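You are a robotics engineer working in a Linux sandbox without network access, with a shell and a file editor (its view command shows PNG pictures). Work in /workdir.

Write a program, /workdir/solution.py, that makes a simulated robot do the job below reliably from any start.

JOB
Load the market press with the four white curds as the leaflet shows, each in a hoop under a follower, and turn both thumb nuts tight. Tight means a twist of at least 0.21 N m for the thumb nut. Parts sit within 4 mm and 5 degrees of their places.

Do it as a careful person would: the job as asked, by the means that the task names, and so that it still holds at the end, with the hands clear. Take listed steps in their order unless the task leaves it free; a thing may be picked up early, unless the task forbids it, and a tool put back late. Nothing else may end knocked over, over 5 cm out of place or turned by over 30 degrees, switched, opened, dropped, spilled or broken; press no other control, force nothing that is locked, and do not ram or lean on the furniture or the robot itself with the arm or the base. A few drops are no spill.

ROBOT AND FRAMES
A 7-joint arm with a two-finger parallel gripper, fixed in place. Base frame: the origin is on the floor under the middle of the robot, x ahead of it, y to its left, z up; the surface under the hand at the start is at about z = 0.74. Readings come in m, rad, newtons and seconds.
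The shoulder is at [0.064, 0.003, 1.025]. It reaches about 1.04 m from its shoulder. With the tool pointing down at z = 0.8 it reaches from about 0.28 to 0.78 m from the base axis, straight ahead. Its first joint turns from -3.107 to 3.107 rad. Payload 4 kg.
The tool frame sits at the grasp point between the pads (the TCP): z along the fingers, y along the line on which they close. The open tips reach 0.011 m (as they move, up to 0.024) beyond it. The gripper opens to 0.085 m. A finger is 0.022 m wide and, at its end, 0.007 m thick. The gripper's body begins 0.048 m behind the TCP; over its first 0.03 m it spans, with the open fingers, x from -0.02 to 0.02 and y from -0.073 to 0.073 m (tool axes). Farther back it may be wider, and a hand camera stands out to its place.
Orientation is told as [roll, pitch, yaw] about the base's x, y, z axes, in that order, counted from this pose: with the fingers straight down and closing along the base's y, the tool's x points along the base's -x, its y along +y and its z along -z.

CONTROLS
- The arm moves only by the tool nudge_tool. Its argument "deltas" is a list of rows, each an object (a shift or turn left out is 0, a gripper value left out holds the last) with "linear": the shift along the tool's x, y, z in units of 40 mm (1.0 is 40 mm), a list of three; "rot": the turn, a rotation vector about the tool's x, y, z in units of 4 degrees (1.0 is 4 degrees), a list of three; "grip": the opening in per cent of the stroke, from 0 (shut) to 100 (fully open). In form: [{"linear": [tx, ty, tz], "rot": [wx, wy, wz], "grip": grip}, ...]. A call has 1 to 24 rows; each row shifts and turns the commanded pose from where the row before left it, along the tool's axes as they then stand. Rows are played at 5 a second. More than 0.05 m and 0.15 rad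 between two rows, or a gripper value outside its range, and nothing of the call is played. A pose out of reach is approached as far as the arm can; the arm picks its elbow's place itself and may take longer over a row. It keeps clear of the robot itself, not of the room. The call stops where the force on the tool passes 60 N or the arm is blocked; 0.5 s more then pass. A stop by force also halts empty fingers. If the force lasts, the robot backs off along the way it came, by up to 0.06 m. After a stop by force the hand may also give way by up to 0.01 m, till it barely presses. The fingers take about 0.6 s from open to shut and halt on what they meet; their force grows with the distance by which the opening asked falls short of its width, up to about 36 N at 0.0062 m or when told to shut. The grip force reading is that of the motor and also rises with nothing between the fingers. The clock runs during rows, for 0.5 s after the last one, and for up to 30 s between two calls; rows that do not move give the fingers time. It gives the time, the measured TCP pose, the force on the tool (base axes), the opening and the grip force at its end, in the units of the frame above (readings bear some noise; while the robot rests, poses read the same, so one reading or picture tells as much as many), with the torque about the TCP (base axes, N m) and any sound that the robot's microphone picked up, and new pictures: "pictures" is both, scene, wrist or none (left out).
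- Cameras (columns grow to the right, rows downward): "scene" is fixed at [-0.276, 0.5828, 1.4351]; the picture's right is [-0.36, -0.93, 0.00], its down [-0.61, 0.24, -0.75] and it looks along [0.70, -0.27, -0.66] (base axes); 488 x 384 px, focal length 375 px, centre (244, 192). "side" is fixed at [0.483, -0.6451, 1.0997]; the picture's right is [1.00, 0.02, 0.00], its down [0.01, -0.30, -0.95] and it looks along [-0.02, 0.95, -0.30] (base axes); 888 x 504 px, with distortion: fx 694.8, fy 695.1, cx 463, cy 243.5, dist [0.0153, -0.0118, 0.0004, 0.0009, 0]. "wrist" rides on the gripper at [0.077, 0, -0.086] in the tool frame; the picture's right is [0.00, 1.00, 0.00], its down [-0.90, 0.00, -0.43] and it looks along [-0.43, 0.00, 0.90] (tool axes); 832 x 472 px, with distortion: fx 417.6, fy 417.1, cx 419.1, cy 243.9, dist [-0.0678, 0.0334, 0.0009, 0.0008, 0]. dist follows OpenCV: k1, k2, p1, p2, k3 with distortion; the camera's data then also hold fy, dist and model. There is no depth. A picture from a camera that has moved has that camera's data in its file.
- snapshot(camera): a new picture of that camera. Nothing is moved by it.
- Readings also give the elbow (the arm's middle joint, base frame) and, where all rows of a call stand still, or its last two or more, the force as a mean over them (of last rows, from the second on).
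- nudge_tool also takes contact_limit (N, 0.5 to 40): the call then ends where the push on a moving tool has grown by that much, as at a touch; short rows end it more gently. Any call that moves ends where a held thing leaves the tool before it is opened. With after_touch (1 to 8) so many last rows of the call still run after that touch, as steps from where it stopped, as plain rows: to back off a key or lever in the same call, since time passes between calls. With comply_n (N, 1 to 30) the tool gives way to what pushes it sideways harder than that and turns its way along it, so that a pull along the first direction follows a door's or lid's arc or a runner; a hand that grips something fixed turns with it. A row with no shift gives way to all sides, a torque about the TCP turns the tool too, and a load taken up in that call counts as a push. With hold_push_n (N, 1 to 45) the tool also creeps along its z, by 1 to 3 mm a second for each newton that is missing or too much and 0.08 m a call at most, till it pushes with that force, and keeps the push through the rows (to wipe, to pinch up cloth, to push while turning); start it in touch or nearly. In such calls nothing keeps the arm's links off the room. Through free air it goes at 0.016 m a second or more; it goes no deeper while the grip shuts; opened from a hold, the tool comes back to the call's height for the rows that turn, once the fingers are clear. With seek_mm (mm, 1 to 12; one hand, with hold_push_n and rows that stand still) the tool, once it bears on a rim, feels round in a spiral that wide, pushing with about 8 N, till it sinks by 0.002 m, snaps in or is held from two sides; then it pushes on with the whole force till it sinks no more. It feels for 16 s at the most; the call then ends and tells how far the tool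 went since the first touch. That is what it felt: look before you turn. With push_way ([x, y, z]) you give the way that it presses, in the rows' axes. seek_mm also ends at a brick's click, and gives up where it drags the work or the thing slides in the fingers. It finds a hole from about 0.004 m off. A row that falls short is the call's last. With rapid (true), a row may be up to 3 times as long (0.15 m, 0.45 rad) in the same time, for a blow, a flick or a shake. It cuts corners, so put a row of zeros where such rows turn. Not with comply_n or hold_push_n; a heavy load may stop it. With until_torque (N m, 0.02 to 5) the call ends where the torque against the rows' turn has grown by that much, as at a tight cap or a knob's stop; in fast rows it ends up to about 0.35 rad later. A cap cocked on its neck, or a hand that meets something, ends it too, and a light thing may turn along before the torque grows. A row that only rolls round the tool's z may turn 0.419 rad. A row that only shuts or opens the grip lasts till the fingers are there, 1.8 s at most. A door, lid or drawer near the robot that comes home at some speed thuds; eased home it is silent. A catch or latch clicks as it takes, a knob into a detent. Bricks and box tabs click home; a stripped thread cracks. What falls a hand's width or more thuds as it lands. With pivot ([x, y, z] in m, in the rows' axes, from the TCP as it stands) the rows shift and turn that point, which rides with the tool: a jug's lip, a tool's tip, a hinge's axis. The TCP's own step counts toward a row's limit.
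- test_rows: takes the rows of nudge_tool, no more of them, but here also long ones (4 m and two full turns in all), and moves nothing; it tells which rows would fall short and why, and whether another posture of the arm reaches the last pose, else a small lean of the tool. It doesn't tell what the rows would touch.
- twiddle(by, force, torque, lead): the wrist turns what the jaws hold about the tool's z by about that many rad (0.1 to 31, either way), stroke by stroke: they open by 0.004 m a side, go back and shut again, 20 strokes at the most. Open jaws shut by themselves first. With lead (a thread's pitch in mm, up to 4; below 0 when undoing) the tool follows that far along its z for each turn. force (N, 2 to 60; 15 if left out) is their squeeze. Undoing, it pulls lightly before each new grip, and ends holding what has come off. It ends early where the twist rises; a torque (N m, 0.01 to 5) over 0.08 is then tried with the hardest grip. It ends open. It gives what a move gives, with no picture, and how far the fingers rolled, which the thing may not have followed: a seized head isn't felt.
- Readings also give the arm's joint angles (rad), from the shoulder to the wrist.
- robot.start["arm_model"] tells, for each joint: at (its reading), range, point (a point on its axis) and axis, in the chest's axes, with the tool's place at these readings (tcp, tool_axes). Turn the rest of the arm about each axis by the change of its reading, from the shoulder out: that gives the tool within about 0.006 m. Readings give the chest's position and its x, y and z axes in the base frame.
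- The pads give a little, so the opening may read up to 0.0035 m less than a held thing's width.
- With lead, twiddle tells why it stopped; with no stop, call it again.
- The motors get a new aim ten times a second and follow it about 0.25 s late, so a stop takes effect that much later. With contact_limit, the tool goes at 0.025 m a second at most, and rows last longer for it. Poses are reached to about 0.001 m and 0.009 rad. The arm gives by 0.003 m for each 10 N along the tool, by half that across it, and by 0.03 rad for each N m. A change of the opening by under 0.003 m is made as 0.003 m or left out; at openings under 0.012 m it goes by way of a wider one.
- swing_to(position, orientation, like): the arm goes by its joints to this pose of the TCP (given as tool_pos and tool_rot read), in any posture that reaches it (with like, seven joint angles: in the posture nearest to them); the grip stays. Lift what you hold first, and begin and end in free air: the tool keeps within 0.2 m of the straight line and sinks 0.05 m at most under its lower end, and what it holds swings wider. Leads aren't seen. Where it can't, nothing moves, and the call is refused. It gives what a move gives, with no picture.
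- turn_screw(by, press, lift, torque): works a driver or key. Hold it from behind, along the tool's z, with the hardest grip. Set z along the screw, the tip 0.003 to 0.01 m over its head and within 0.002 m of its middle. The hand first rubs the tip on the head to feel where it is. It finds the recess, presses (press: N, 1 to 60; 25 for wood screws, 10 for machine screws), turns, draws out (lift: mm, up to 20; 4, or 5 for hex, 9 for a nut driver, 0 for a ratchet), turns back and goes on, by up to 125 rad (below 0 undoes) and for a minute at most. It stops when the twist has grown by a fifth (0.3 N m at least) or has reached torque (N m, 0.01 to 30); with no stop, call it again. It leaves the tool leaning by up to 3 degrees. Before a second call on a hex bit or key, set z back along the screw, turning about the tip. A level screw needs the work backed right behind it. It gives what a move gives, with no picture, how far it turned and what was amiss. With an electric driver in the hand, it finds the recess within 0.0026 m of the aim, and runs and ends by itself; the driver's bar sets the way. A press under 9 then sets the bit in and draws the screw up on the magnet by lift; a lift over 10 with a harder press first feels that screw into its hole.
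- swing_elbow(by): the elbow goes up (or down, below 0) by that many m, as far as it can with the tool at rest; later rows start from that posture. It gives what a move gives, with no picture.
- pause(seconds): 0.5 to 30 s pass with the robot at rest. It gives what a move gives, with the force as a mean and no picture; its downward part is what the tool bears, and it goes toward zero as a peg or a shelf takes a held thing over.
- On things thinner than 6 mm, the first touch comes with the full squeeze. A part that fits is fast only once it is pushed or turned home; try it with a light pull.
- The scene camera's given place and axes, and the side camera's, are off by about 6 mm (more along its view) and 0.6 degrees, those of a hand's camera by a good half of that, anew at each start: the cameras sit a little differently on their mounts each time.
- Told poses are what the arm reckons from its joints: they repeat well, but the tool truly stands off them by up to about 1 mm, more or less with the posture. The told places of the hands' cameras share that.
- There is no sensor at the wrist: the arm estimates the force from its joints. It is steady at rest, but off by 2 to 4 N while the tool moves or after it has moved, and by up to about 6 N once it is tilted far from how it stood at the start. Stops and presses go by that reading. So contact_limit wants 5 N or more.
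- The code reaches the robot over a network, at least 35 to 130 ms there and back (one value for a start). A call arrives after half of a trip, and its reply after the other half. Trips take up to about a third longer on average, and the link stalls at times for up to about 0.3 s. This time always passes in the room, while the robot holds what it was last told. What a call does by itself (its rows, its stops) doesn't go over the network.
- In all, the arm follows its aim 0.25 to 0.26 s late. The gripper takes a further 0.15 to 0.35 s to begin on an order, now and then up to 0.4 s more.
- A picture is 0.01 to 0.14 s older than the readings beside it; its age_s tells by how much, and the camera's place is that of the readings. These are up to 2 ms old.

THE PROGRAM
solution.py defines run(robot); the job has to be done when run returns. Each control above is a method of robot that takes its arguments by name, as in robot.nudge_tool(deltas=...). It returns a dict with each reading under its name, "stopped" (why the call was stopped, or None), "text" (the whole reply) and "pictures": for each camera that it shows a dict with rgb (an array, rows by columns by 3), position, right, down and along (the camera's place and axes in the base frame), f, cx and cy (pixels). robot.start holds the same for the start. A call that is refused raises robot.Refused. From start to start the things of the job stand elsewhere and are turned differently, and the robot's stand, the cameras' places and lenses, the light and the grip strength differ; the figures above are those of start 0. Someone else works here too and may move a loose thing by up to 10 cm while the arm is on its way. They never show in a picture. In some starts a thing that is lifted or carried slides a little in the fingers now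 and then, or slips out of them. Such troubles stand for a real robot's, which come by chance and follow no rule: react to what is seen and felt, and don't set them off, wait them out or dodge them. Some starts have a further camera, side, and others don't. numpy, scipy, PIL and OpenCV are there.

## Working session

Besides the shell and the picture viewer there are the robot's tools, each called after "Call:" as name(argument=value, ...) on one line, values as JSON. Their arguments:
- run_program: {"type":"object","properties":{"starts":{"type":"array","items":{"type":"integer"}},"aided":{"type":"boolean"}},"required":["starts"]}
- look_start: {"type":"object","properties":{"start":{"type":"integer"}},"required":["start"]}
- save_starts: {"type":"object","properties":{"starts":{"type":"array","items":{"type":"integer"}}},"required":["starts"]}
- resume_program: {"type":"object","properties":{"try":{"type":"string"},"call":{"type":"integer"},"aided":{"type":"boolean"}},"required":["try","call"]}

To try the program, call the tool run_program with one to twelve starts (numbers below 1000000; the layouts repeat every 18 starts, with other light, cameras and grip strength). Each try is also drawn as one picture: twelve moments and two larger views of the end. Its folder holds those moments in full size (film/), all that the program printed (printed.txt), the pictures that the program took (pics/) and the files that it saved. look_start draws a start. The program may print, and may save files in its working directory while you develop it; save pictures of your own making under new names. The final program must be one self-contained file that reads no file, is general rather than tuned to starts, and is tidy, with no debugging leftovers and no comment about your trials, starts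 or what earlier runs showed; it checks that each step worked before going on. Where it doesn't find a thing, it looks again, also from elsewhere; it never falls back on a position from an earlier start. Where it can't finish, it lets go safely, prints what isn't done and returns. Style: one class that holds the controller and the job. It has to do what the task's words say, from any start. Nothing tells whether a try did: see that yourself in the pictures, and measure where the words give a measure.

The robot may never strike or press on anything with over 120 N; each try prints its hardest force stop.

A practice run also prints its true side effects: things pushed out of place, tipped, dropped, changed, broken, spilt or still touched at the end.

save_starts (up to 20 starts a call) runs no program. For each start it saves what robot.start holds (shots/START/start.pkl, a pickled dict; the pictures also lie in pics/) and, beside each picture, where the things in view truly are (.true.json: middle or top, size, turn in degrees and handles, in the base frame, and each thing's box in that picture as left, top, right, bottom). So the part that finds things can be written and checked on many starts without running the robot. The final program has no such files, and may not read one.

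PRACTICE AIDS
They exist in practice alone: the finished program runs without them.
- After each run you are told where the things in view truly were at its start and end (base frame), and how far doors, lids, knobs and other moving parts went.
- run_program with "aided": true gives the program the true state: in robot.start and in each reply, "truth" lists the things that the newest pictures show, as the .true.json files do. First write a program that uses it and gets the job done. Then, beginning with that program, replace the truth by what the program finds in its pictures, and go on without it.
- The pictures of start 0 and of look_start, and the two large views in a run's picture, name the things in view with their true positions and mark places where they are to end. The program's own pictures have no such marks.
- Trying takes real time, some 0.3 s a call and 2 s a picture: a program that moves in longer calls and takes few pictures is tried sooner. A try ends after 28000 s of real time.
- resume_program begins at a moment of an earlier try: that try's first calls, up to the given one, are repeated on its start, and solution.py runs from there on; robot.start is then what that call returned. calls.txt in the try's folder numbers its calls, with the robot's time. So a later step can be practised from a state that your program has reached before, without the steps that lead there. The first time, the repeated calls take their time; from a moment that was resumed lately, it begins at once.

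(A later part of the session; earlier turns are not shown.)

```bash
cd /workdir; wc -l src/*; cat src/60_job* | head -700
```

```text
   23 src/00_head.py
  127 src/10_geom.py
  173 src/20_view.py
  185 src/30_shapes.py
  329 src/40_fit.py
  175 src/50_plan.py
  658 src/60_job.py
 1670 total


# ---------------------------------------------------------------- the job

class MarketPress:
    """Moves the arm, keeps track of the things on the table, and builds the press step by step.

    A step that goes wrong raises RuntimeError; the hand then gets clear and the step is tried anew.
    """

    def __init__(self, robot):
        self.robot, self.arm = robot, measure_arm(robot.start)
        self.camera = Record(correction=(np.zeros(3), np.eye(3)), table=np.ones(3), margin=41)
        self.steps, self.built, self.loose = leaflet_steps(), [], []
        self.stand = self.leaflet = self.held = None
        self.taken, self.catches, self.grip_rate = False, 0, 4000.0
        self.overview, self.vantages = [], itertools.cycle(VANTAGES)
        self.note(robot.start)
        self.aim = self.pose

    # ------------------------------------------------------------ moving and looking

    def note(self, reply):
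        self.reply, self.gap = reply, reply["finger_gap"]
        self.pose = np.array(reply["tool_pos"]), Rotation.from_euler("xyz", reply["tool_rot"]).as_matrix() @ TOOL_DOWN

    def follow(self, poses, **options):
        """Goes through the poses and tells whether the last one was reached."""
        for first in range(0, len(poses), 24):
            rows = []
            for pose in poses[first:first + 24]:
                shift, turn = compose(invert(self.aim), pose)
                rows.append({"linear": (shift / 0.04).tolist(), "rot": (np.degrees(spin_of(turn)) / 4).tolist()})
                self.aim = pose
            self.note(self.robot.nudge_tool(deltas=rows, **options))
            astray = (np.linalg.norm(self.pose[0] - self.aim[0]) > 0.008
                      or np.linalg.norm(spin_of(self.pose[1] @ self.aim[1].T)) > 0.05)
            if self.reply["stopped"] or astray:
                self.say("halt", self.reply["stopped"], self.change(self.pose, self.aim), self.reply["ft_force"], self.gap)  #D
                self.aim = self.pose
                if self.held and "left the tool" in (self.reply["stopped"] or ""):
                    raise RuntimeError(f"the {self.held.shape.name} slipped in the fingers")
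                return False
        return True

    def move(self, poses, **options):
        if not self.follow(poses, **options):
            raise RuntimeError(f"the arm did not get through ({self.reply['stopped'] or 'out of reach'})")

    def feel(self, goal, step=0.005, limit=8):
        """Goes straight to the goal, slowly, and stops at a touch; tells whether the way was free."""
        return self.follow(straight(self.aim, goal, step), contact_limit=limit)

    def grip(self, opening, rest=2):
        """Sets the opening, rests for so many rows, and learns how the squeeze grows with the opening asked."""
        self.note(self.robot.nudge_tool(deltas=[{"grip": float(np.clip(100 * opening / STROKE, 0, 100))}] + [{}] * rest))
        self.say("grip", round(opening, 4), self.gap, self.reply["grasp_force"])  #D
        if 5 < self.reply["grasp_force"] < 20 and self.gap - opening > 0.002:
            self.grip_rate = self.reply["grasp_force"] / (self.gap - opening)

    def swing(self, goal):
        """Goes to the goal by the joints, which also brings the elbow up; tells whether there was a way."""
        turn = Rotation.from_matrix(goal[1] @ TOOL_DOWN).as_euler("xyz")
        try:
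            self.note(self.robot.swing_to(position=goal[0].tolist(), orientation=turn.tolist(),
                                          like=posture(self.arm, goal).tolist()))
        except self.robot.Refused:
            self.say("swing refused")  #D
            return False
        self.aim = self.pose
        return True

    def roll(self, angle, step=0.22, **options):
        """Rolls the hand clockwise, as seen from above."""
        count = int(abs(angle) / step) + 1
        self.move([(self.aim[0], self.aim[1] @ spin(angle * share * UP)) for share in np.arange(1, count + 1) / count],
                  **options)

    def travel(self, goal):
        """Goes up, over everything, and down to the goal."""
        points = skins([thing for thing in (self.stand, self.leaflet) if thing]) if self.stand else np.zeros((0, 3))
        for height in SAFE_HEIGHT + np.array([0, 0.03, 0.06, 0.1]):
            start, end = raised(self.arm, self.aim, height), raised(self.arm, goal, height)
            cruise = arc(self.arm, start, end)
            if min(self.room(tool, points) for tool in cruise) > 0.02:
                break
        self.move(straight(self.aim, start) + cruise + straight(end, goal))

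    def room(self, tool, points):
        """How near the hand and what it holds come to the points."""
        room = distance(tool, hand_boxes(self.gap), points)
        if self.held:
            half = self.held.shape.half
            room = min(room, distance(compose(tool, self.held.grip), np.array([[-half, half]]), points))
        return room

    def snap(self):
        self.note(self.robot.pause(seconds=0.5))
        return self.robot.snapshot(camera="wrist")["pictures"]["wrist"]

    def look(self):
        """A view from where the hand is; later moves count from the pose that it tells."""
        view = make_view(self.snap(), self.gap, self.camera)
        self.aim = view.tool
        return view

    def gaze(self, target, side, yaw=0.0, height=SAFE_HEIGHT):
        """A pose from which the camera sees the target clear of the fingers, so far to one side of the picture."""
        heading, radius = to_polar(self.arm, (target, TOOL_DOWN))[:2]
        for lean in np.arange(0, 0.8, 0.1):
            rot = from_polar(self.arm, [heading, radius, 0, yaw, 0, lean * np.sign(0.45 - radius)])[1]
            sight, eye = rot @ (-0.33, side, 1), rot @ CAMERA_PLACE
            pose = target - eye + sight * (height + eye[2] - target[2]) / sight[2], rot
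            if leeway(self.arm, pose) > 0.1:
                break
        return raised(self.arm, pose, height)

    def look_from(self, pose):
        self.travel(pose)
        return self.look()

    # ------------------------------------------------------------ finding things

    def overview_poses(self):
        """Poses that show the whole table between them; from one call to the next they differ."""
        aside, radius, lean = next(self.vantages)
        headings = [-0.6, 0.05, 0.7, 1.35][::1 if to_polar(self.arm, self.aim)[0] < 0.4 else -1]
        return [from_polar(self.arm, [heading + aside, radius, 1.17, 0, 0, lean]) for heading in headings]

    def survey(self):
        """Looks over the whole table and round the stand, and learns from it how the camera sits."""
        def views_from(poses):
            for pose in poses:
                self.travel(pose)
                shots.append((self.snap(), self.gap))
            return [make_view(*shot, self.camera) for shot in shots]

        shots, poses = [], self.overview_poses()
        self.move(straight(self.aim, shifted(self.aim, (1.1 - self.aim[0][2]) * UP)))
        if not any(self.swing(pose) for pose in poses):
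            self.roll(self.reply["joint angles"][6])
        self.camera.table = table_colour(views_from(poses))
        stand = white_thing(views_from([]), STAND)
        self.camera.correction = camera_correction(
            views_from(self.gaze(stand.pose[0] + 0.08 * UP, 0, yaw, 1.1) for yaw in (-1.9, -0.6, 0.6, 1.9)))
        self.camera.margin = 7
        self.overview = views_from([])
        self.stand, self.leaflet = stand, white_thing(self.overview, LEAFLET, [stand])
        self.check_stand(self.overview[4:])
        self.update(self.overview, self.stand.pose[0], 0.7)

    def check_stand(self, views):
        """Measures the stand anew by its rods and its tray. If it is gone, seeks it and raises RuntimeError."""
        pose, score = fit_stand([covered(view, self.built + self.in_hand(view)) for view in views], self.stand.pose)
        self.say("stand", self.change(pose, self.stand.pose), round(score, 2))  #D
        if score > 0.55:
            return self.shift_stand(pose)
        views = [self.look_from(pose) for pose in self.overview_poses()]
        pose, score = fit_stand(views, white_thing(views, STAND).pose)
        self.say("sought", self.change(pose, self.stand.pose), round(score, 2), round(support(views, STAND, self.stand.pose), 2))  #D
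        if score > support(views, STAND, self.stand.pose) + 0.15:
            self.shift_stand(twin(STAND, pose, self.stand.pose[1]))
        raise RuntimeError("the stand had to be sought anew")

    def shift_stand(self, pose):
        """Takes this as the stand's pose; what is built on the stand goes along."""
        change = compose(pose, invert(self.stand.pose))
        for thing in self.built + [self.stand]:
            thing.pose = compose(change, thing.pose)

    def in_hand(self, view):
        return [Record(shape=self.held.shape, pose=compose(view.tool, self.held.grip))] if self.held else []

    def update(self, views, middle, radius):
        """Replaces what is known of the loose parts within radius of middle by what the views show."""
        found = [thing for thing in scan(views, middle, radius)
                 if not any(overlap(part, thing) for part in self.built)]
        for thing in found:
            thing.tried = sum((other.tried for other in self.loose if apart(other.pose, thing.pose)[0] < 0.01), [])
        self.loose = found + [thing for thing in self.loose if np.linalg.norm((thing.pose[0] - middle)[:2]) > radius - 0.01
                              and not any(overlap(other, thing) for other in found)]
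        self.show(found)  #D

    def obstacles(self, besides=None):
        return skins([thing for thing in self.loose + self.built + [self.stand, self.leaflet] if thing is not besides])

    def look_round(self):
        """Looks over the whole table anew."""
        self.update([self.look_from(pose) for pose in self.overview_poses()], self.stand.pose[0], 0.7)

    def look_at(self, target):
        """Two views of the target from above."""
        poses = sorted((self.gaze(target, side) for side in (-0.33, 0.33)),
                       key=lambda pose: np.linalg.norm(pose[0] - self.aim[0]))
        self.travel(poses[0])
        if abs(self.reply["joint angles"][2]) > 0.25 and not self.held:
            self.swing(poses[0])
        return [self.look(), self.look_from(poses[1])]

    def find(self, step):
        """The loose part that is easiest to use for this step as it lies now, and two views that show it."""
        def effort(thing):
            grasp = self.grasp_for(step, thing, self.overview, thing.tried)
            return (grasp.cost if grasp else 20) + 60 * max(0.7 - thing.score, 0) + 2 * len(thing.tried)

        for _ in range(5):
            known = [thing for thing in self.loose if thing.shape is step.shape]
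            if not known:
                self.look_round()
                continue
            guess = (min(known, key=effort) if known[1:] else known[0]).pose[0]
            views = self.look_at(guess)
            self.update(views, guess, 0.15)
            for thing in self.loose:
                if thing.shape is step.shape and np.linalg.norm(thing.pose[0] - guess) < 0.03:
                    return thing, views
        raise RuntimeError(f"no {step.shape.name} was found")

    # ------------------------------------------------------------ picking up

    def seat(self, step):
        """Where the step's part belongs, going by the part or the rods that guide it."""
        pose = compose(self.stand.pose, (step.place, np.eye(3)))
        if step.guide is None:
            return pose
        guide, aside = self.built[step.guide].pose, step.place - self.steps[step.guide].place
        along = guide[1][:, 0] * np.sign(guide[1][:, 0] @ pose[1][:, 0])
        return np.r_[(guide[0] + aside[0] * along)[:2], pose[0][2]], pose[1]

    def release_for(self, step, hold, besides=None):
        return plan_release(self.arm, step.shape, hold, self.seat(step), TABLE + step.mouth, self.obstacles(besides))

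    def grasp_for(self, step, thing, views, failed):
        """The best grasp, counting what it costs to put the part in place with it, or else to take it anew."""
        costs = {}

        def onward(hold):
            if id(hold) not in costs:
                release = self.release_for(step, hold, thing)
                costs[id(hold)] = release.cost if release else 4.0
            return costs[id(hold)]

        return plan_grasp(self.arm, thing, self.obstacles(thing), floor_map(views, thing.pose[0]), onward, failed)

    def approach(self, step, thing, views):
        """Brings the open hand close to the thing and looks at it from there; gives the grasp."""
        shape, far, failed = thing.shape, views, thing.tried
        for agreement in (0.07, 0.09, 0.13):
            grasp = self.grasp_for(step, thing, far, failed)
            if grasp is None:
                raise RuntimeError(f"the hand does not get at the {shape.name}")
            thing.tried = failed + [grasp.tool]
            self.say("grasp", shape.name, round(grasp.cost, 2), round(grasp.room, 4), grasp.opening, to_polar(self.arm, grasp.tool), grasp.hold[0], spin_of(TOOL_DOWN @ grasp.hold[1]))  #D
            self.travel(grasp.start)
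            self.grip(grasp.opening)
            views = [self.look()] + views
            seen = identify(views, shape, thing.pose[0], yaw_of(thing.pose[1]), thing.pose)
            pose, planned = twin(shape, seen.pose, thing.pose[1]), thing.pose
            self.say("close", self.change(pose, thing.pose), round(seen.score, 2), round(support(views[:1], shape, pose), 2))  #D
            if support(views[:1], shape, pose) < 0.45 or apart(pose, planned)[0] > 0.012:
                raise RuntimeError(f"the {shape.name} is not where it was")
            thing.pose = pose
            if apart(pose, planned)[1] < agreement:
                change = compose(pose, invert(planned))
                grasp.tool, grasp.start, grasp.frame = (compose(change, old)
                                                        for old in (grasp.tool, grasp.start, grasp.frame))
                return grasp
        raise RuntimeError(f"the {shape.name} could not be made out")

    def pick(self, step, thing, views):
        """Takes the thing, which the views show, and lifts it."""
        shape = step.shape
        grasp = self.approach(step, thing, views)
        self.move(straight(self.aim, grasp.start))
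        if not self.feel(grasp.tool):
            raise RuntimeError(f"the hand met something on its way to the {shape.name}")
        view = self.look()
        pose = fit([view], shape, grasp.frame, (0.003, 0.003, 0.001, 0.02, 0.02, 0.02), (20, 12, 8, 5, 3, 3))
        self.say("between", self.change(pose, grasp.frame), round(support([view], shape, pose), 2))  #D
< truncated lines 289-367 >
... 0.008, 0.008, 0.008):
            self.check_grip(views[-1])
            self.check_guide(step, views)
            tool = self.tool_for(step, release)
            bottom = self.seat(step)[0][2] + release.drop - shape.half[2] - HUB * (shape is NUT)
            hover = shifted(tool, (TABLE + step.mouth + rise - bottom) * UP)
            self.say("error", self.change(hover, self.aim))  #D
            if apart(hover, self.aim)[0] < 0.002 and apart(hover, self.aim)[1] < 0.03:
                self.move(straight(self.aim, hover))
                return tool
            over = raised(self.arm, hover, self.aim[0][2])
            if rise > 0.01:
                self.travel(over)
            self.move(straight(self.aim, over) + straight(over, hover, 0.03))
            views.append(self.look())
        raise RuntimeError(f"the {shape.name} could not be lined up")

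    def tool_for(self, step, release):
        """The tool pose, next to the planned one, that has the part as it is now held upright over its seat.

        A part that keeps catching is tried a little to one side and another.
        """
        seat = twin(step.shape, self.seat(step), release.tool[1] @ self.held.grip[1])
        aside = spin(2.4 * self.catches * UP)[:, 0] * (0.001 if self.catches > 1 else 0)
        return compose(shifted(seat, release.drop * UP + aside), invert(self.held.grip))

    def let_go(self):
        """Opens the fingers a little and draws the hand up."""
        width, self.held = 2 * self.held.shape.half[1], None
        self.grip(width + 0.012)
        self.rise()

    def rise(self):
        """Draws the open hand up from round a part."""
        clear = shifted(self.aim, 0.02 * UP)
        self.move(straight(self.aim, clear, 0.01) + straight(clear, raised(self.arm, clear, clear[0][2] + 0.02), 0.01))

    def thread(self):
        """Lowers a plank or the bar just past the tips of the rods, and sees that both holes have taken them."""
        shape = self.held.shape
        self.feel(shifted(self.aim, -0.017 * UP))
        view = self.look()
        self.check_grip(view)
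        holes = carry(compose(view.tool, self.held.grip), np.array([(x, 0, -shape.half[2]) for x in (-ROD, ROD)]))
        self.say("thread", (holes[:, 2] - TABLE - ROD_TOP) * 1000)  #D
        if holes[:, 2].max() > TABLE + ROD_TOP - 0.004:
            self.catches += 1
            raise RuntimeError(f"the {shape.name} caught on the tip of a rod")

    def put(self, step):
        """Lowers the held part onto its seat and lets go of it."""
        shape = step.shape
        release = self.release_for(step, invert(self.held.grip))
        if release is None:
            self.set_aside()
            raise RuntimeError(f"the {shape.name} had to be set down for a new hold")
        tool = self.line_up(step, release)
        if not shape.is_round:
            self.thread()
        free = self.feel(tool)
        self.say("lowered", free, self.change(self.pose, tool), self.reply["ft_force"])  #D
        view = self.look()
        self.check_grip(view, jolted=False)
        miss = compose(view.tool, self.held.grip)[0] - self.seat(step)[0] - release.drop * UP
        self.say("miss", miss * 1000)  #D
        if miss[2] > 0.0035:
            self.catches += 1
            raise RuntimeError(f"the {shape.name} caught on its way down")
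        if not shape.is_round and np.linalg.norm(miss[:2]) > 0.0007:
            self.feel(shifted(self.aim, -miss * (1, 1, 0)))
        self.let_go()
        if not self.accept(step, [self.look(), self.look_from(raised(self.arm, self.aim, SAFE_HEIGHT))]):
            raise RuntimeError(f"the {shape.name} does not sit in its place")

    def accept(self, step, views):
        """Counts the step as done if the views show its part in its place."""
        seat, inside = self.seat(step), step.shape is CURD
        model = CURD_TOP if inside else step.shape
        others = [thing for thing in self.built + [self.stand] if not (inside and thing is self.built[step.guide])]
        views = [covered(view, others) for view in views]
        pose = fit(views, model, seat, (0.005, 0.005, 0.003, 0.1, 0.1, 0.05), (8, 5, 3, 3))
        score, (shift, turn) = support(views, model, pose), apart(twin(model, pose, seat[1]), seat)
        self.say("placed", self.change(pose, seat), round(score, 2))  #D
        if score < (0.62 if inside else 0.48) or shift > 0.004 or turn > 0.085:
            return False
        self.built.append(Record(shape=step.shape, pose=(np.r_[pose[0][:2], seat[0][2]], seat[1])))
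        self.taken, self.catches = False, 0
        return True

    def stray(self, step, views):
        """The step's part if it has come to rest on the press a little off its seat, else None."""
        seat, views = self.seat(step), [covered(view, self.built + [self.stand]) for view in views]
        rises = np.arange(0.003, step.mouth - step.place[2] + step.shape.half[2] + 0.008, 0.008)
        best = max((refine(views, step.shape, shifted(seat, offset), (10, 7, 5, 3, 3))
                    for rise in rises for offset in ring(0.004, rise, 5)), key=lambda thing: thing.score)
        self.say("stray", self.change(best.pose, seat), round(best.score, 2))  #D
        return best if best.score > 0.6 else None

    def set_aside(self):
        """Sets the held part down on a free spot of the table, or else where it was taken from.

        It is set as nearly upright as the hand can; from a small lean it rights itself.
        """
        shape, points, hold = self.held.shape, self.obstacles(), invert(self.held.grip)
        spots = free_spots(self.overview, shape, points, self.aim[0])
        choices = [(tipped(shape, hold, lean), spots) for lean in np.radians([0, 15, 30, 60, 90][:5 if shape.is_round else 1])]
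        for hold, seats in choices + [(hold, [self.held.origin])]:
            best = None
            for seat in seats:
                release = plan_release(self.arm, shape, hold, seat, None, points)
                if release and (best is None or release.cost < best.cost):
                    best, place = release, seat
                if best and best.cost < 0.5:
                    break
            if best:
                self.say("aside", place[0], to_polar(self.arm, best.tool), np.degrees(tilt_of(best.tool[1] @ self.held.grip[1])))  #D
                self.travel(shifted(best.tool, 0.04 * UP))
                self.feel(best.tool)
                self.let_go()
                self.loose.append(Record(shape=shape, pose=place, score=1.0, tried=[]))
                self.taken = False
                return
        raise RuntimeError(f"there is no room to set the {shape.name} down")

    # ------------------------------------------------------------ the thumb nuts

    def round_nut(self, nut, yaw):
        """The tool's pose on the nut's axis, with the fingertips beside its head."""
        polar = to_polar(self.arm, (nut.pose[0] + NUT_HOLD * UP, TOOL_DOWN))
        return from_polar(self.arm, [*polar[:3], yaw, 0, 0])

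    def centre_on(self, nut):
        """Measures the nut from two sides and brings the open hand round it, ready for a stroke."""
        tool = self.round_nut(nut, 0.2)
        if abs(self.reply["joint angles"][2]) > 0.6:
            self.travel(raised(self.arm, tool, SAFE_HEIGHT + 0.04))
            self.swing(self.aim)
        if apart(self.aim, tool)[0] < 0.01:
            self.move(arc(self.arm, self.aim, tool))
        else:
            self.travel(shifted(tool, 0.022 * UP))
            self.grip(NUT_OPEN)
            if not self.feel(tool):
                raise RuntimeError("the hand met something on its way to the thumb nut")
        views = [self.look()]
        self.move(arc(self.arm, self.aim, self.round_nut(nut, SWEEP / 2)))
        views.append(self.look())
        pose = fit(views, NUT, nut.pose, (0.003, 0.003, 0.005, 0.003, 0.003, 0.01), (20, 12, 8, 5, 3, 3))
        self.say("nut", pose[0] * 1000, self.change(pose, nut.pose), round(support(views, NUT, pose), 2), self.reply["joint angles"])  #D
        if support(views, NUT, pose) < 0.4:
            raise RuntimeError("the thumb nut is not on its rod")
        nut.pose = pose
        tool = self.round_nut(nut, SWEEP / 2)
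        for _ in range(2):
            self.say("centre", self.change(self.aim, tool))  #D
            if np.linalg.norm((self.aim[0] - tool[0])[:2]) < 0.0007:
                break
            self.move(straight(self.aim, tool))
            self.look()

    def pinch_nut(self, force):
        self.grip(2 * NUT.half[1] - 0.0015 - force / self.grip_rate)
        if not self.gripping(NUT) or self.reply["grasp_force"] < 3:
            raise RuntimeError("the fingers did not shut on the thumb nut")

    def run_down(self, nut):
        """Starts a nut on its thread and turns it down until it is just short of the bar."""
        bar = next(part for part in self.built if part.shape is BAR)
        lowest = bar.pose[0][2] + BAR.half[2] + HUB + NUT.half[2] + 0.0005
        loose = TABLE + self.steps[-1].place[2] - 0.0015
        for _ in range(8):
            self.centre_on(nut)
            height = nut.pose[0][2]
            left = 2 * np.pi * (height - lowest) / PITCH
            strokes = min(int(np.ceil(left / SWEEP)), 4)
            for stroke in range(strokes):
                if stroke:
                    self.roll(-min(left / strokes, SWEEP))
                pressed = height > loose and stroke == 0
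                self.pinch_nut(20 if pressed else 12)
                self.roll(min(left / strokes, SWEEP), **({"step": 0.14, "hold_push_n": 5} if pressed else {}))
                self.grip(NUT_OPEN)
            if left < 4 * SWEEP:
                return self.rise()
        raise RuntimeError("the thumb nut does not go down its thread")

    def twist(self, nut):
        """Turns a nut on by about a quarter of a turn at most; tells whether it stays at the end, and how far it went.

        The grip limits the twist. The nut stays only when it is so tight that the fingers slip over its corners.
        """
        self.centre_on(nut)
        self.say("open", int(nut is self.built[-1]), np.round(np.degrees(head_angle(self.look(), nut.pose)), 1))  #D
        self.pinch_nut(FIRM)
        angle, went, stays = head_angle(self.look(), nut.pose), [], False
        self.say("pinched", np.round(np.degrees(angle), 1), self.reply["ft_torque"][2], self.gap, self.reply["grasp_force"])  #D
        while not stays and len(went) < 14 and (sum(went) < 1.5 or went[-1] < 0.2):
            self.roll(np.pi / 12)
            before, angle = angle, head_angle(self.look(), nut.pose)
            went.append(wrap(12 * (before - angle) - np.pi / 2) / 12 + np.pi / 24)
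            stays = len(went) > 2 and sum(went[-3:]) < 0.1
            self.say("turned", np.round(np.degrees(went[-1]), 1), self.reply["ft_torque"][2], self.gap, self.reply["grasp_force"])  #D
        self.grip(NUT_OPEN)
        self.say("released", np.round(np.degrees(angle), 1), np.round(np.degrees(head_angle(self.look(), nut.pose)), 1))  #D
        self.rise()
        return stays, sum(went)

    def tighten(self):
        """Runs both nuts down, then tightens them in turns, so that the bar stays level, until both stay tight."""
        nuts, other_stays = self.built[-2:], False
        for nut in nuts[::-1]:
            self.insist(3, self.run_down, nut)
        for nut in nuts * 15:
            stays, went = self.insist(3, self.twist, nut)
            if stays and other_stays and went < 0.35:
                return
            other_stays = stays
        raise RuntimeError("the thumb nuts keep turning")

    # ------------------------------------------------------------ the whole job

    def get_clear(self):
        """Takes the hand up from where a step broke off, with the part if it still has it."""
        if self.held:
            self.check_grip(self.look())
        elif self.aim[0][2] < SAFE_HEIGHT - 0.03:
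            if len(self.built) == len(self.steps):
                self.grip(NUT_OPEN)
            self.move(straight(self.aim, shifted(self.aim, -0.05 * self.aim[1][:, 2]), 0.015))
        self.move(straight(self.aim, raised(self.arm, self.aim, SAFE_HEIGHT), 0.02))

    def insist(self, attempts, work, *arguments):
        """Does the work; after a mishap the hand gets clear and begins it anew."""
        for attempt in range(attempts):
            try:
                if attempt:
                    self.get_clear()
                return work(*arguments)
            except (RuntimeError, self.robot.Refused) as mishap:
                self.say("MISHAP", mishap)  #D
                if attempt == attempts - 1:
                    raise
                print(f"Trying again: {mishap}.")

    def build(self, step):
        """Gets one part into its place, also one that is in the hand already or has left it."""
        if self.taken and not self.held:
            views = self.look_at(self.seat(step)[0])
            if self.accept(step, views):
                return
            stray = self.stray(step, views)
            if stray:
                self.pick(step, stray, views)
            else:
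                self.look_round()
                self.taken = False
        if not self.held:
            self.pick(step, *self.find(step))
        self.put(step)

    def inspect(self):
        """Looks over the table a last time, which also takes the hand clear: no part may have left the press."""
        self.look_round()
        for thing in self.loose:
            if thing.score > 0.8:
                raise RuntimeError(f"a {thing.shape.name} lies outside the press")

    def withdraw(self):
        """Sets down what the hand holds and takes the hand up."""
        self.get_clear()
        if self.held:
            self.set_aside()
            self.get_clear()

    def run(self):
        tight = False
        try:
            if not self.stand:  #D
                self.insist(3, self.survey)  #D
            self.insist(3, self.survey)  #F
            for step in self.steps:  #F
            for step in self.steps[len(self.built):]:  #D
                self.mark()  #D
                self.insist(10, self.build, step)
            self.mark()  #D
            self.tighten()
            tight = True
            self.mark()  #D
            self.insist(2, self.inspect)
            print("The press is loaded and both thumb nuts are tight.")
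        except (RuntimeError, ValueError, self.robot.Refused) as reason:
            self.say("GAVE UP", traceback.format_exc())  #D
            left = [f"put in a {step.shape.name}" for step in self.steps[len(self.built):]]
            left += [] if tight else ["tighten the thumb nuts"]
            print(f"Stopped: {reason}. Not done: {', '.join(left) or 'pass the last check'}.")
            with contextlib.suppress(RuntimeError, self.robot.Refused):
                self.insist(3, self.withdraw)


def run(robot):
    MarketPress(robot).run()
```

```bash
cd /workdir; sed -n 286,370p src/60_job.py; cat src/50_plan.py; cat src/00_head.py
```

```text
        view = self.look()
        planned = shifted(compose(grasp.tool, invert(grasp.hold)), (pose[0] - grasp.frame[0]) * (1, 1, 0))
        slack = (0.003, 0.003, 0.00005 if shape.is_round else 0.001, 0.03, 0.03, 0.03)
        pose = fit([view], as_held(shape, self.gap), planned, slack, (12, 8, 5, 3, 3))
        self.say("shut", self.change(compose(invert(view.tool), pose), invert(grasp.hold)), round(support([view], as_held(shape, self.gap), pose), 2))  #D
        self.loose = [other for other in self.loose if other is not thing]
        self.held, self.taken = Record(shape=shape, grip=compose(invert(view.tool), pose), origin=pose), True
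        self.move(straight(self.aim, shifted(self.aim, 0.05 * UP), 0.01))
        self.check_grip(self.look())

    def shut_on(self, shape):
        """Shuts the fingers on a part. A curd is first just touched, then taken with the least change of the opening."""
        if shape is not CURD:
            return self.grip(2 * shape.half[1] - shape.squeeze)
        self.grip(2 * shape.half[1] + 0.0001)
        for _ in range(3):
            self.grip(self.gap - shape.squeeze, rest=0)
            if self.mean_squeeze() > 0.5:
                return

    def mean_squeeze(self):
        """The grip force as a mean of several readings, for a soft part is held with hardly more than their noise."""
        forces = []
        for _ in range(7):
            self.note(self.robot.nudge_tool(deltas=[{}]))
            forces.append(self.reply["grasp_force"])
        self.say("settled", self.gap, np.mean(forces[1:]))  #D
        return np.mean(forces[1:])

    def gripping(self, shape):
        """Whether the opening is that of fingers which hold such a part."""
        return -(0.009 if shape is CURD else min(0.6 * shape.squeeze, 0.0045)) < self.gap - 2 * shape.half[1] < 0.003

    def check_grip(self, view, jolted=True):
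        """Measures how the part sits in the hand."""
        shape = self.held.shape
        grip, score = track(covered(view, self.built), as_held(shape, self.gap), self.held.grip, jolted)
        self.say("in hand", self.change(grip, self.held.grip), round(score, 2), grip[0] * 1000, self.gap, self.reply["grasp_force"])  #D
        if not self.gripping(shape) or shape is CURD and score < 0.6 and self.mean_squeeze() < 0.25:
            self.held = None
            raise RuntimeError(f"the {shape.name} slipped out of the fingers")
        self.held.grip = grip

    # ------------------------------------------------------------ putting in place

    def check_guide(self, step, views):
        """Measures anew what the step's part has to find."""
        if step.guide is None:
            return self.check_stand(views)
        guide = self.built[step.guide]
        others = [thing for thing in self.built + [self.stand] if thing is not guide]
        views = [covered(view, others + self.in_hand(view)) for view in views]
        model = PLANK_TOP if guide.shape is PLANK else guide.shape
        pose = fit(views, model, guide.pose, (0.003, 0.003, 0.0003, 0.003, 0.003, 0.015), (8, 5, 3, 3))
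        score = support(views, model, pose)
        self.say("guide", self.change(pose, guide.pose), round(score, 2))  #D
        if score < 0.35:
            self.check_stand(self.look_at(self.stand.pose[0] + 0.1 * UP))
            raise RuntimeError(f"the {guide.shape.name} in the press is not where it was")
        guide.pose = pose

    def line_up(self, step, release):
        """Brings the part just over its seat; gives the tool's pose for letting go."""
        shape = step.shape
        self.say("release", round(release.cost, 2), round(release.room, 4), round(release.drop, 4), to_polar(self.arm, release.tool))  #D
        if step.guide is None:
            over = shifted(release.tool, (SAFE_HEIGHT - release.tool[0][2]) * UP)
            ahead = 0.0 if shape is NUT else 0.04 - 0.05 * (self.catches % 3)
            spots = [compose(over, (np.array([ahead, side, -0.02]), np.eye(3))) for side in (-0.12, 0.12)]
            views = [self.look_from(raised(self.arm, spot, SAFE_HEIGHT)) for spot in spots]
        else:
            views = self.look_at(self.seat(step)[0])
        for rise in (0.02, 0.008, 0.008, 0.008, 0.008):
            self.check_grip(views[-1])
            self.check_guide(step, views)
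            tool = self.tool_for(step, release)
            bottom = self.seat(step)[0][2] + release.drop - shape.half[2] - HUB * (shape is NUT)
            hover = shifted(tool, (TABLE + step.mouth + rise - bottom) * UP)
            self.say("error", self.change(hover, self.aim))  #D
            if apart(hover, self.aim)[0] < 0.002 and apart(hover, self.aim)[1] < 0.03:
                self.move(straight(self.aim, hover))
                return tool
            over = raised(self.arm, hover, self.aim[0][2])
            if rise > 0.01:
                self.travel(over)


# ---------------------------------------------------------------- choosing poses for the hand

def skins(things):
    return np.concatenate([carry(thing.pose, thing.shape.skin) for thing in things])


def near(points, place, radius):
    return points[np.linalg.norm(points[:, :2] - place[:2], axis=1) < radius]


def distance(pose, boxes, points):
    """How near the points come to the boxes, which ride with the pose."""
    local = (points - pose[0]) @ pose[1]
    local = local[((local > boxes.min(axis=(0, 1)) - 0.05) & (local < boxes.max(axis=(0, 1)) + 0.05)).all(axis=1)]
    outside = np.maximum(np.maximum(boxes[:, :1] - local, local - boxes[:, 1:]), 0)
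    return np.sqrt((outside ** 2).sum(axis=2).min(initial=0.05 ** 2))


def hand_corners(tool, gap):
    return carry(tool, np.concatenate([corners(box) for box in hand_boxes(gap)]))


def floor_map(views, middle):
    """A function that tells the height of the table or the board under points near middle."""
    cell, radius = 0.003, 0.2
    board = colour_plan(views, "board", level_grid(middle, radius, cell, BOARD)) > 0.5
    board = cv2.dilate(cv2.morphologyEx(board.astype(np.uint8), cv2.MORPH_OPEN, np.ones((3, 3))), np.ones((3, 3)))

    def height(points):
        column, row = np.clip(np.round((points[:, :2] - middle[:2] + radius) / cell).astype(int), 0, len(board) - 1).T
        return np.where(board[row, column], BOARD, TABLE)

    return height


def turns(shape):
    """The turns about its upright axis that leave a part as it is."""
    return [(np.zeros(3), spin(yaw * UP)) for yaw in np.arange(0, 2 * np.pi, np.pi / (18 if shape.is_round else 1))]


def holds(shape):
    """Ways to hold a part: what each costs, and the tool's pose in the part's frame with the fingers shut and open.

    An open hand may be rolled a little, for the part comes round as the fingers shut. The steep pitches are for
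    round parts that have fallen over; beyond a right angle the fingers come from the part's underside.
    """
    steep = [60, 75, 90] * shape.is_round + [135, 150] * (shape is NUT)
    pitches = [0] + [side * pitch for pitch in [8, 16, 25, 35, 45] + steep for side in (1, -1)]
    found = []
    for pitch, roll, (far, offset), (shallow, depth) in itertools.product(
            np.radians(pitches), np.radians([0, 6, -6, 12, -12]), enumerate(shape.offsets), enumerate(shape.depths)):
        pad = np.array([offset, 0, (shape.half[2] - depth + 0.008) * (1 if abs(pitch) < 2 else -1)])
        rot = TOOL_DOWN @ spin([0, pitch, 0])
        shut, rolled = ((pad - turn[:, 2] * (fingertip(2 * shape.half[1]) - 0.008), turn)
                        for turn in (rot, rot @ spin([roll, 0, 0])))
        scant = max(0.004 - depth + shape.half[1] * abs(roll), 0)
        found.append((2 * abs(pitch) + 8 * abs(roll) + 0.6 * far + 0.5 * shallow + 1000 * scant, shut, rolled))
    return sorted(found, key=lambda hold: hold[0])


def tipped(shape, hold, lean):
    """The hold as it is when hand and part lean by so much, the hand toward upright and the part on its edge."""
    rot = spin(lean * unit(np.cross(hold[1][:, 2], -UP)))
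    return compose(((shape.skin[:, 2].min() - (shape.skin @ rot[2]).min()) * UP, rot), hold)


def awkwardness(arm, tools):
    """What it costs the arm to pass through these tool poses; infinite if it cannot."""
    least = min(leeway(arm, tool) for tool in tools)
    return 3 * max(0.2 - least, 0) + 0.08 * abs(to_polar(arm, tools[0])[3]) if least > 0 else np.inf


def raised(arm, tool, height):
    """The pose lifted to at least this height, and drawn in or out as far as the arm needs."""
    polar, before = to_polar(arm, tool), leeway(arm, tool)
    polar[2] = max(polar[2], height)
    for _ in range(30):
        if leeway(arm, from_polar(arm, polar)) > (min(0.05, before - 0.001) if before > 0 else 0.05):
            break
        polar[1] += 0.01 * np.sign(0.45 - polar[1])
        polar[4:] *= 0.98
    return from_polar(arm, polar)


def free_spots(views, shape, points, start):
    """Upright poses of a part on bare table and clear of the points, those nearest to start first."""
    cell, found = 0.01, []
    grid = level_grid(np.array([0.35, 0.05]), 0.7, cell, TABLE)
    bare = (colour_plan(views, "wood", grid) > 0.6).astype(np.uint8)
    column, row = np.clip(np.round((points[:, :2] - grid[0, 0, :2]) / cell).astype(int), 0, len(bare) - 1).T
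    bare[row, column] = 0
    room = cv2.distanceTransform(bare, cv2.DIST_L2, 5) * cell
    spots = grid[np.abs(np.linalg.norm(grid[..., :2], axis=-1) - 0.56) < 0.16] - shape.skin[:, 2].min() * UP
    for yaw in np.arange(1 if shape.is_round else 12) * np.pi / 12:
        rot = spin(yaw * UP)
        spine = np.outer(np.linspace(-1, 1, 9), rot[:, 0]) * (shape.half[0] - shape.half[1])
        clear = sample(room, (spots[:, None] + spine - grid[0, 0])[..., :2] / cell).min(axis=1) > shape.half[1] + 0.025
        found += [(spot, rot) for spot in spots[clear]]
    return sorted(found, key=lambda pose: np.linalg.norm(pose[0] - start))[::len(found) // 60 + 1]


def plan_release(arm, shape, hold, seat, mouth, points):
    """The best tool pose in which to let go of a part that is to sit at seat, or None.

    The part comes straight down from above the height mouth, which is None on the bare table. There, and if it
    goes into a hoop, it is let go just so high that the fingers stay clear of the table or the rim.
    """
    best, boxes, points = None, hand_boxes(2 * shape.half[1] + 0.012), near(points, seat[0], 0.35)
    lowest = hand_corners(compose(seat, hold), 2 * shape.half[1] - 0.004)[:, 2].min()
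    drop, depth = 0.0007, mouth - seat[0][2] + shape.half[2] if mouth else 0.012
    if mouth is None or shape in (CURD, FOLLOWER):
        drop = max(drop, (mouth + 0.003 if mouth else TABLE + 0.0015) - lowest)
    if drop > max(depth - 0.006, 0.001) or lowest + drop < TABLE + 0.0012:
        return None
    if tilt_of(seat[1] @ hold[1] @ TOOL_DOWN) > (0.97 if mouth is None else 0.1 if shape is NUT else 0.85):
        return None
    for turn in turns(shape):
        tool = shifted(compose(compose(seat, turn), hold), drop * UP)
        cost = awkwardness(arm, [tool, shifted(tool, (depth + 0.025) * UP)])
        if cost < (best.cost if best else np.inf):
            way = [shifted(tool, rise * UP) for rise in np.arange(0, SAFE_HEIGHT - tool[0][2], 0.02)]
            fingers, body = (min(distance(pose, part, points) for pose in way) for part in (boxes[:6], boxes[6:]))
            cost += 60 * max(0.005 - fingers, 0) + 60 * max(0.018 - body, 0)
            if fingers > 0.001 and body > 0.003 and cost < (best.cost if best else np.inf):
                best = Record(cost=cost, drop=drop, tool=tool, room=body)
    return best


def plan_grasp(arm, thing, points, floor, onward, failed):
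    """The best way to pick a thing up, or None.

    onward tells what a hold costs at the other end. A hand turned as in one of the failed poses costs more.
    """
    shape, best, points = thing.shape, None, near(points, thing.pose[0], 0.3)
    width = 2 * shape.half[1]
    sides = [thing.pose] + [compose(thing.pose, (np.zeros(3), spin([np.pi, 0, 0])))] * reversible(shape)
    frames = [compose(side, turn) for side in sides if shape is NUT or side[1][2, 2] > -0.3 for turn in turns(shape)]
    for base, hold, rolled in holds(shape):
        if best and base > best.cost:
            break
        options = []
        for frame in frames:
            tool = compose(frame, rolled)
            if tool[1][2, 2] > -0.55:
                continue
            start = shifted(tool, -0.06 * tool[1][:, 2])
            cost = base + 0.6 * abs(tool[1][2, 1]) + awkwardness(arm, [tool, start, shifted(tool, 0.05 * UP)])
            cost += 0.4 * sum(np.trace(tool[1].T @ other[1]) > 2.8 for other in failed)
            if cost < (best.cost if best else np.inf):
                options += grasp_options(cost, tool, start, frame, width, points, floor)
        extra = onward(hold) if options else np.inf
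        for option in options:
            if option.cost + extra < (best.cost if best else np.inf):
                best = Record(**{**vars(option), "cost": option.cost + extra, "hold": hold})
    return best


def grasp_options(cost, tool, start, frame, width, points, floor):
    """The openings with which the hand fits round a thing in this pose."""
    tips = np.concatenate([hand_corners(tool, gap) for gap in (width, width + 0.015)])
    if (tips[:, 2] - floor(tips)).min() < 0.0015:
        return []
    options = []
    for spare, penalty in ((0.024, 0.0), (0.015, 0.2), (0.009, 0.6)):
        boxes = hand_boxes(width + spare)
        boxes[:, 0, 2] -= 0.06
        room = distance(tool, boxes, points)
        if room > 0.001:
            options.append(Record(cost=cost + penalty + 60 * max(0.012 - room, 0), tool=tool, start=start,
                                  frame=frame, opening=width + spare, room=room))
        if room > 0.012:
            break
    return options
"""Loads the market press as its leaflet shows and tightens both thumb nuts.

All lengths are in metres and all angles in radians. A pose is a pair (position, rotation matrix).
"""
import contextlib
import itertools
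from types import SimpleNamespace as Record

import cv2
import numpy as np
from scipy.optimize import least_squares
from scipy.spatial.transform import Rotation

UP = np.array([0.0, 0.0, 1.0])
TOOL_DOWN = np.diag([-1.0, 1.0, -1.0])
STROKE = 0.085
CAMERA_PLACE, CAMERA_PITCH = np.array([0.0768, 0.0, -0.087]), np.radians(25.5)
SAFE_HEIGHT = 1.04
VANTAGES = (0.0, 0.48, -0.3), (0.3, 0.42, -0.1), (-0.3, 0.52, -0.45)
NUT_HOLD, NUT_OPEN = 0.018, 0.044
SWEEP = 4.0
FIRM = 19.0
```

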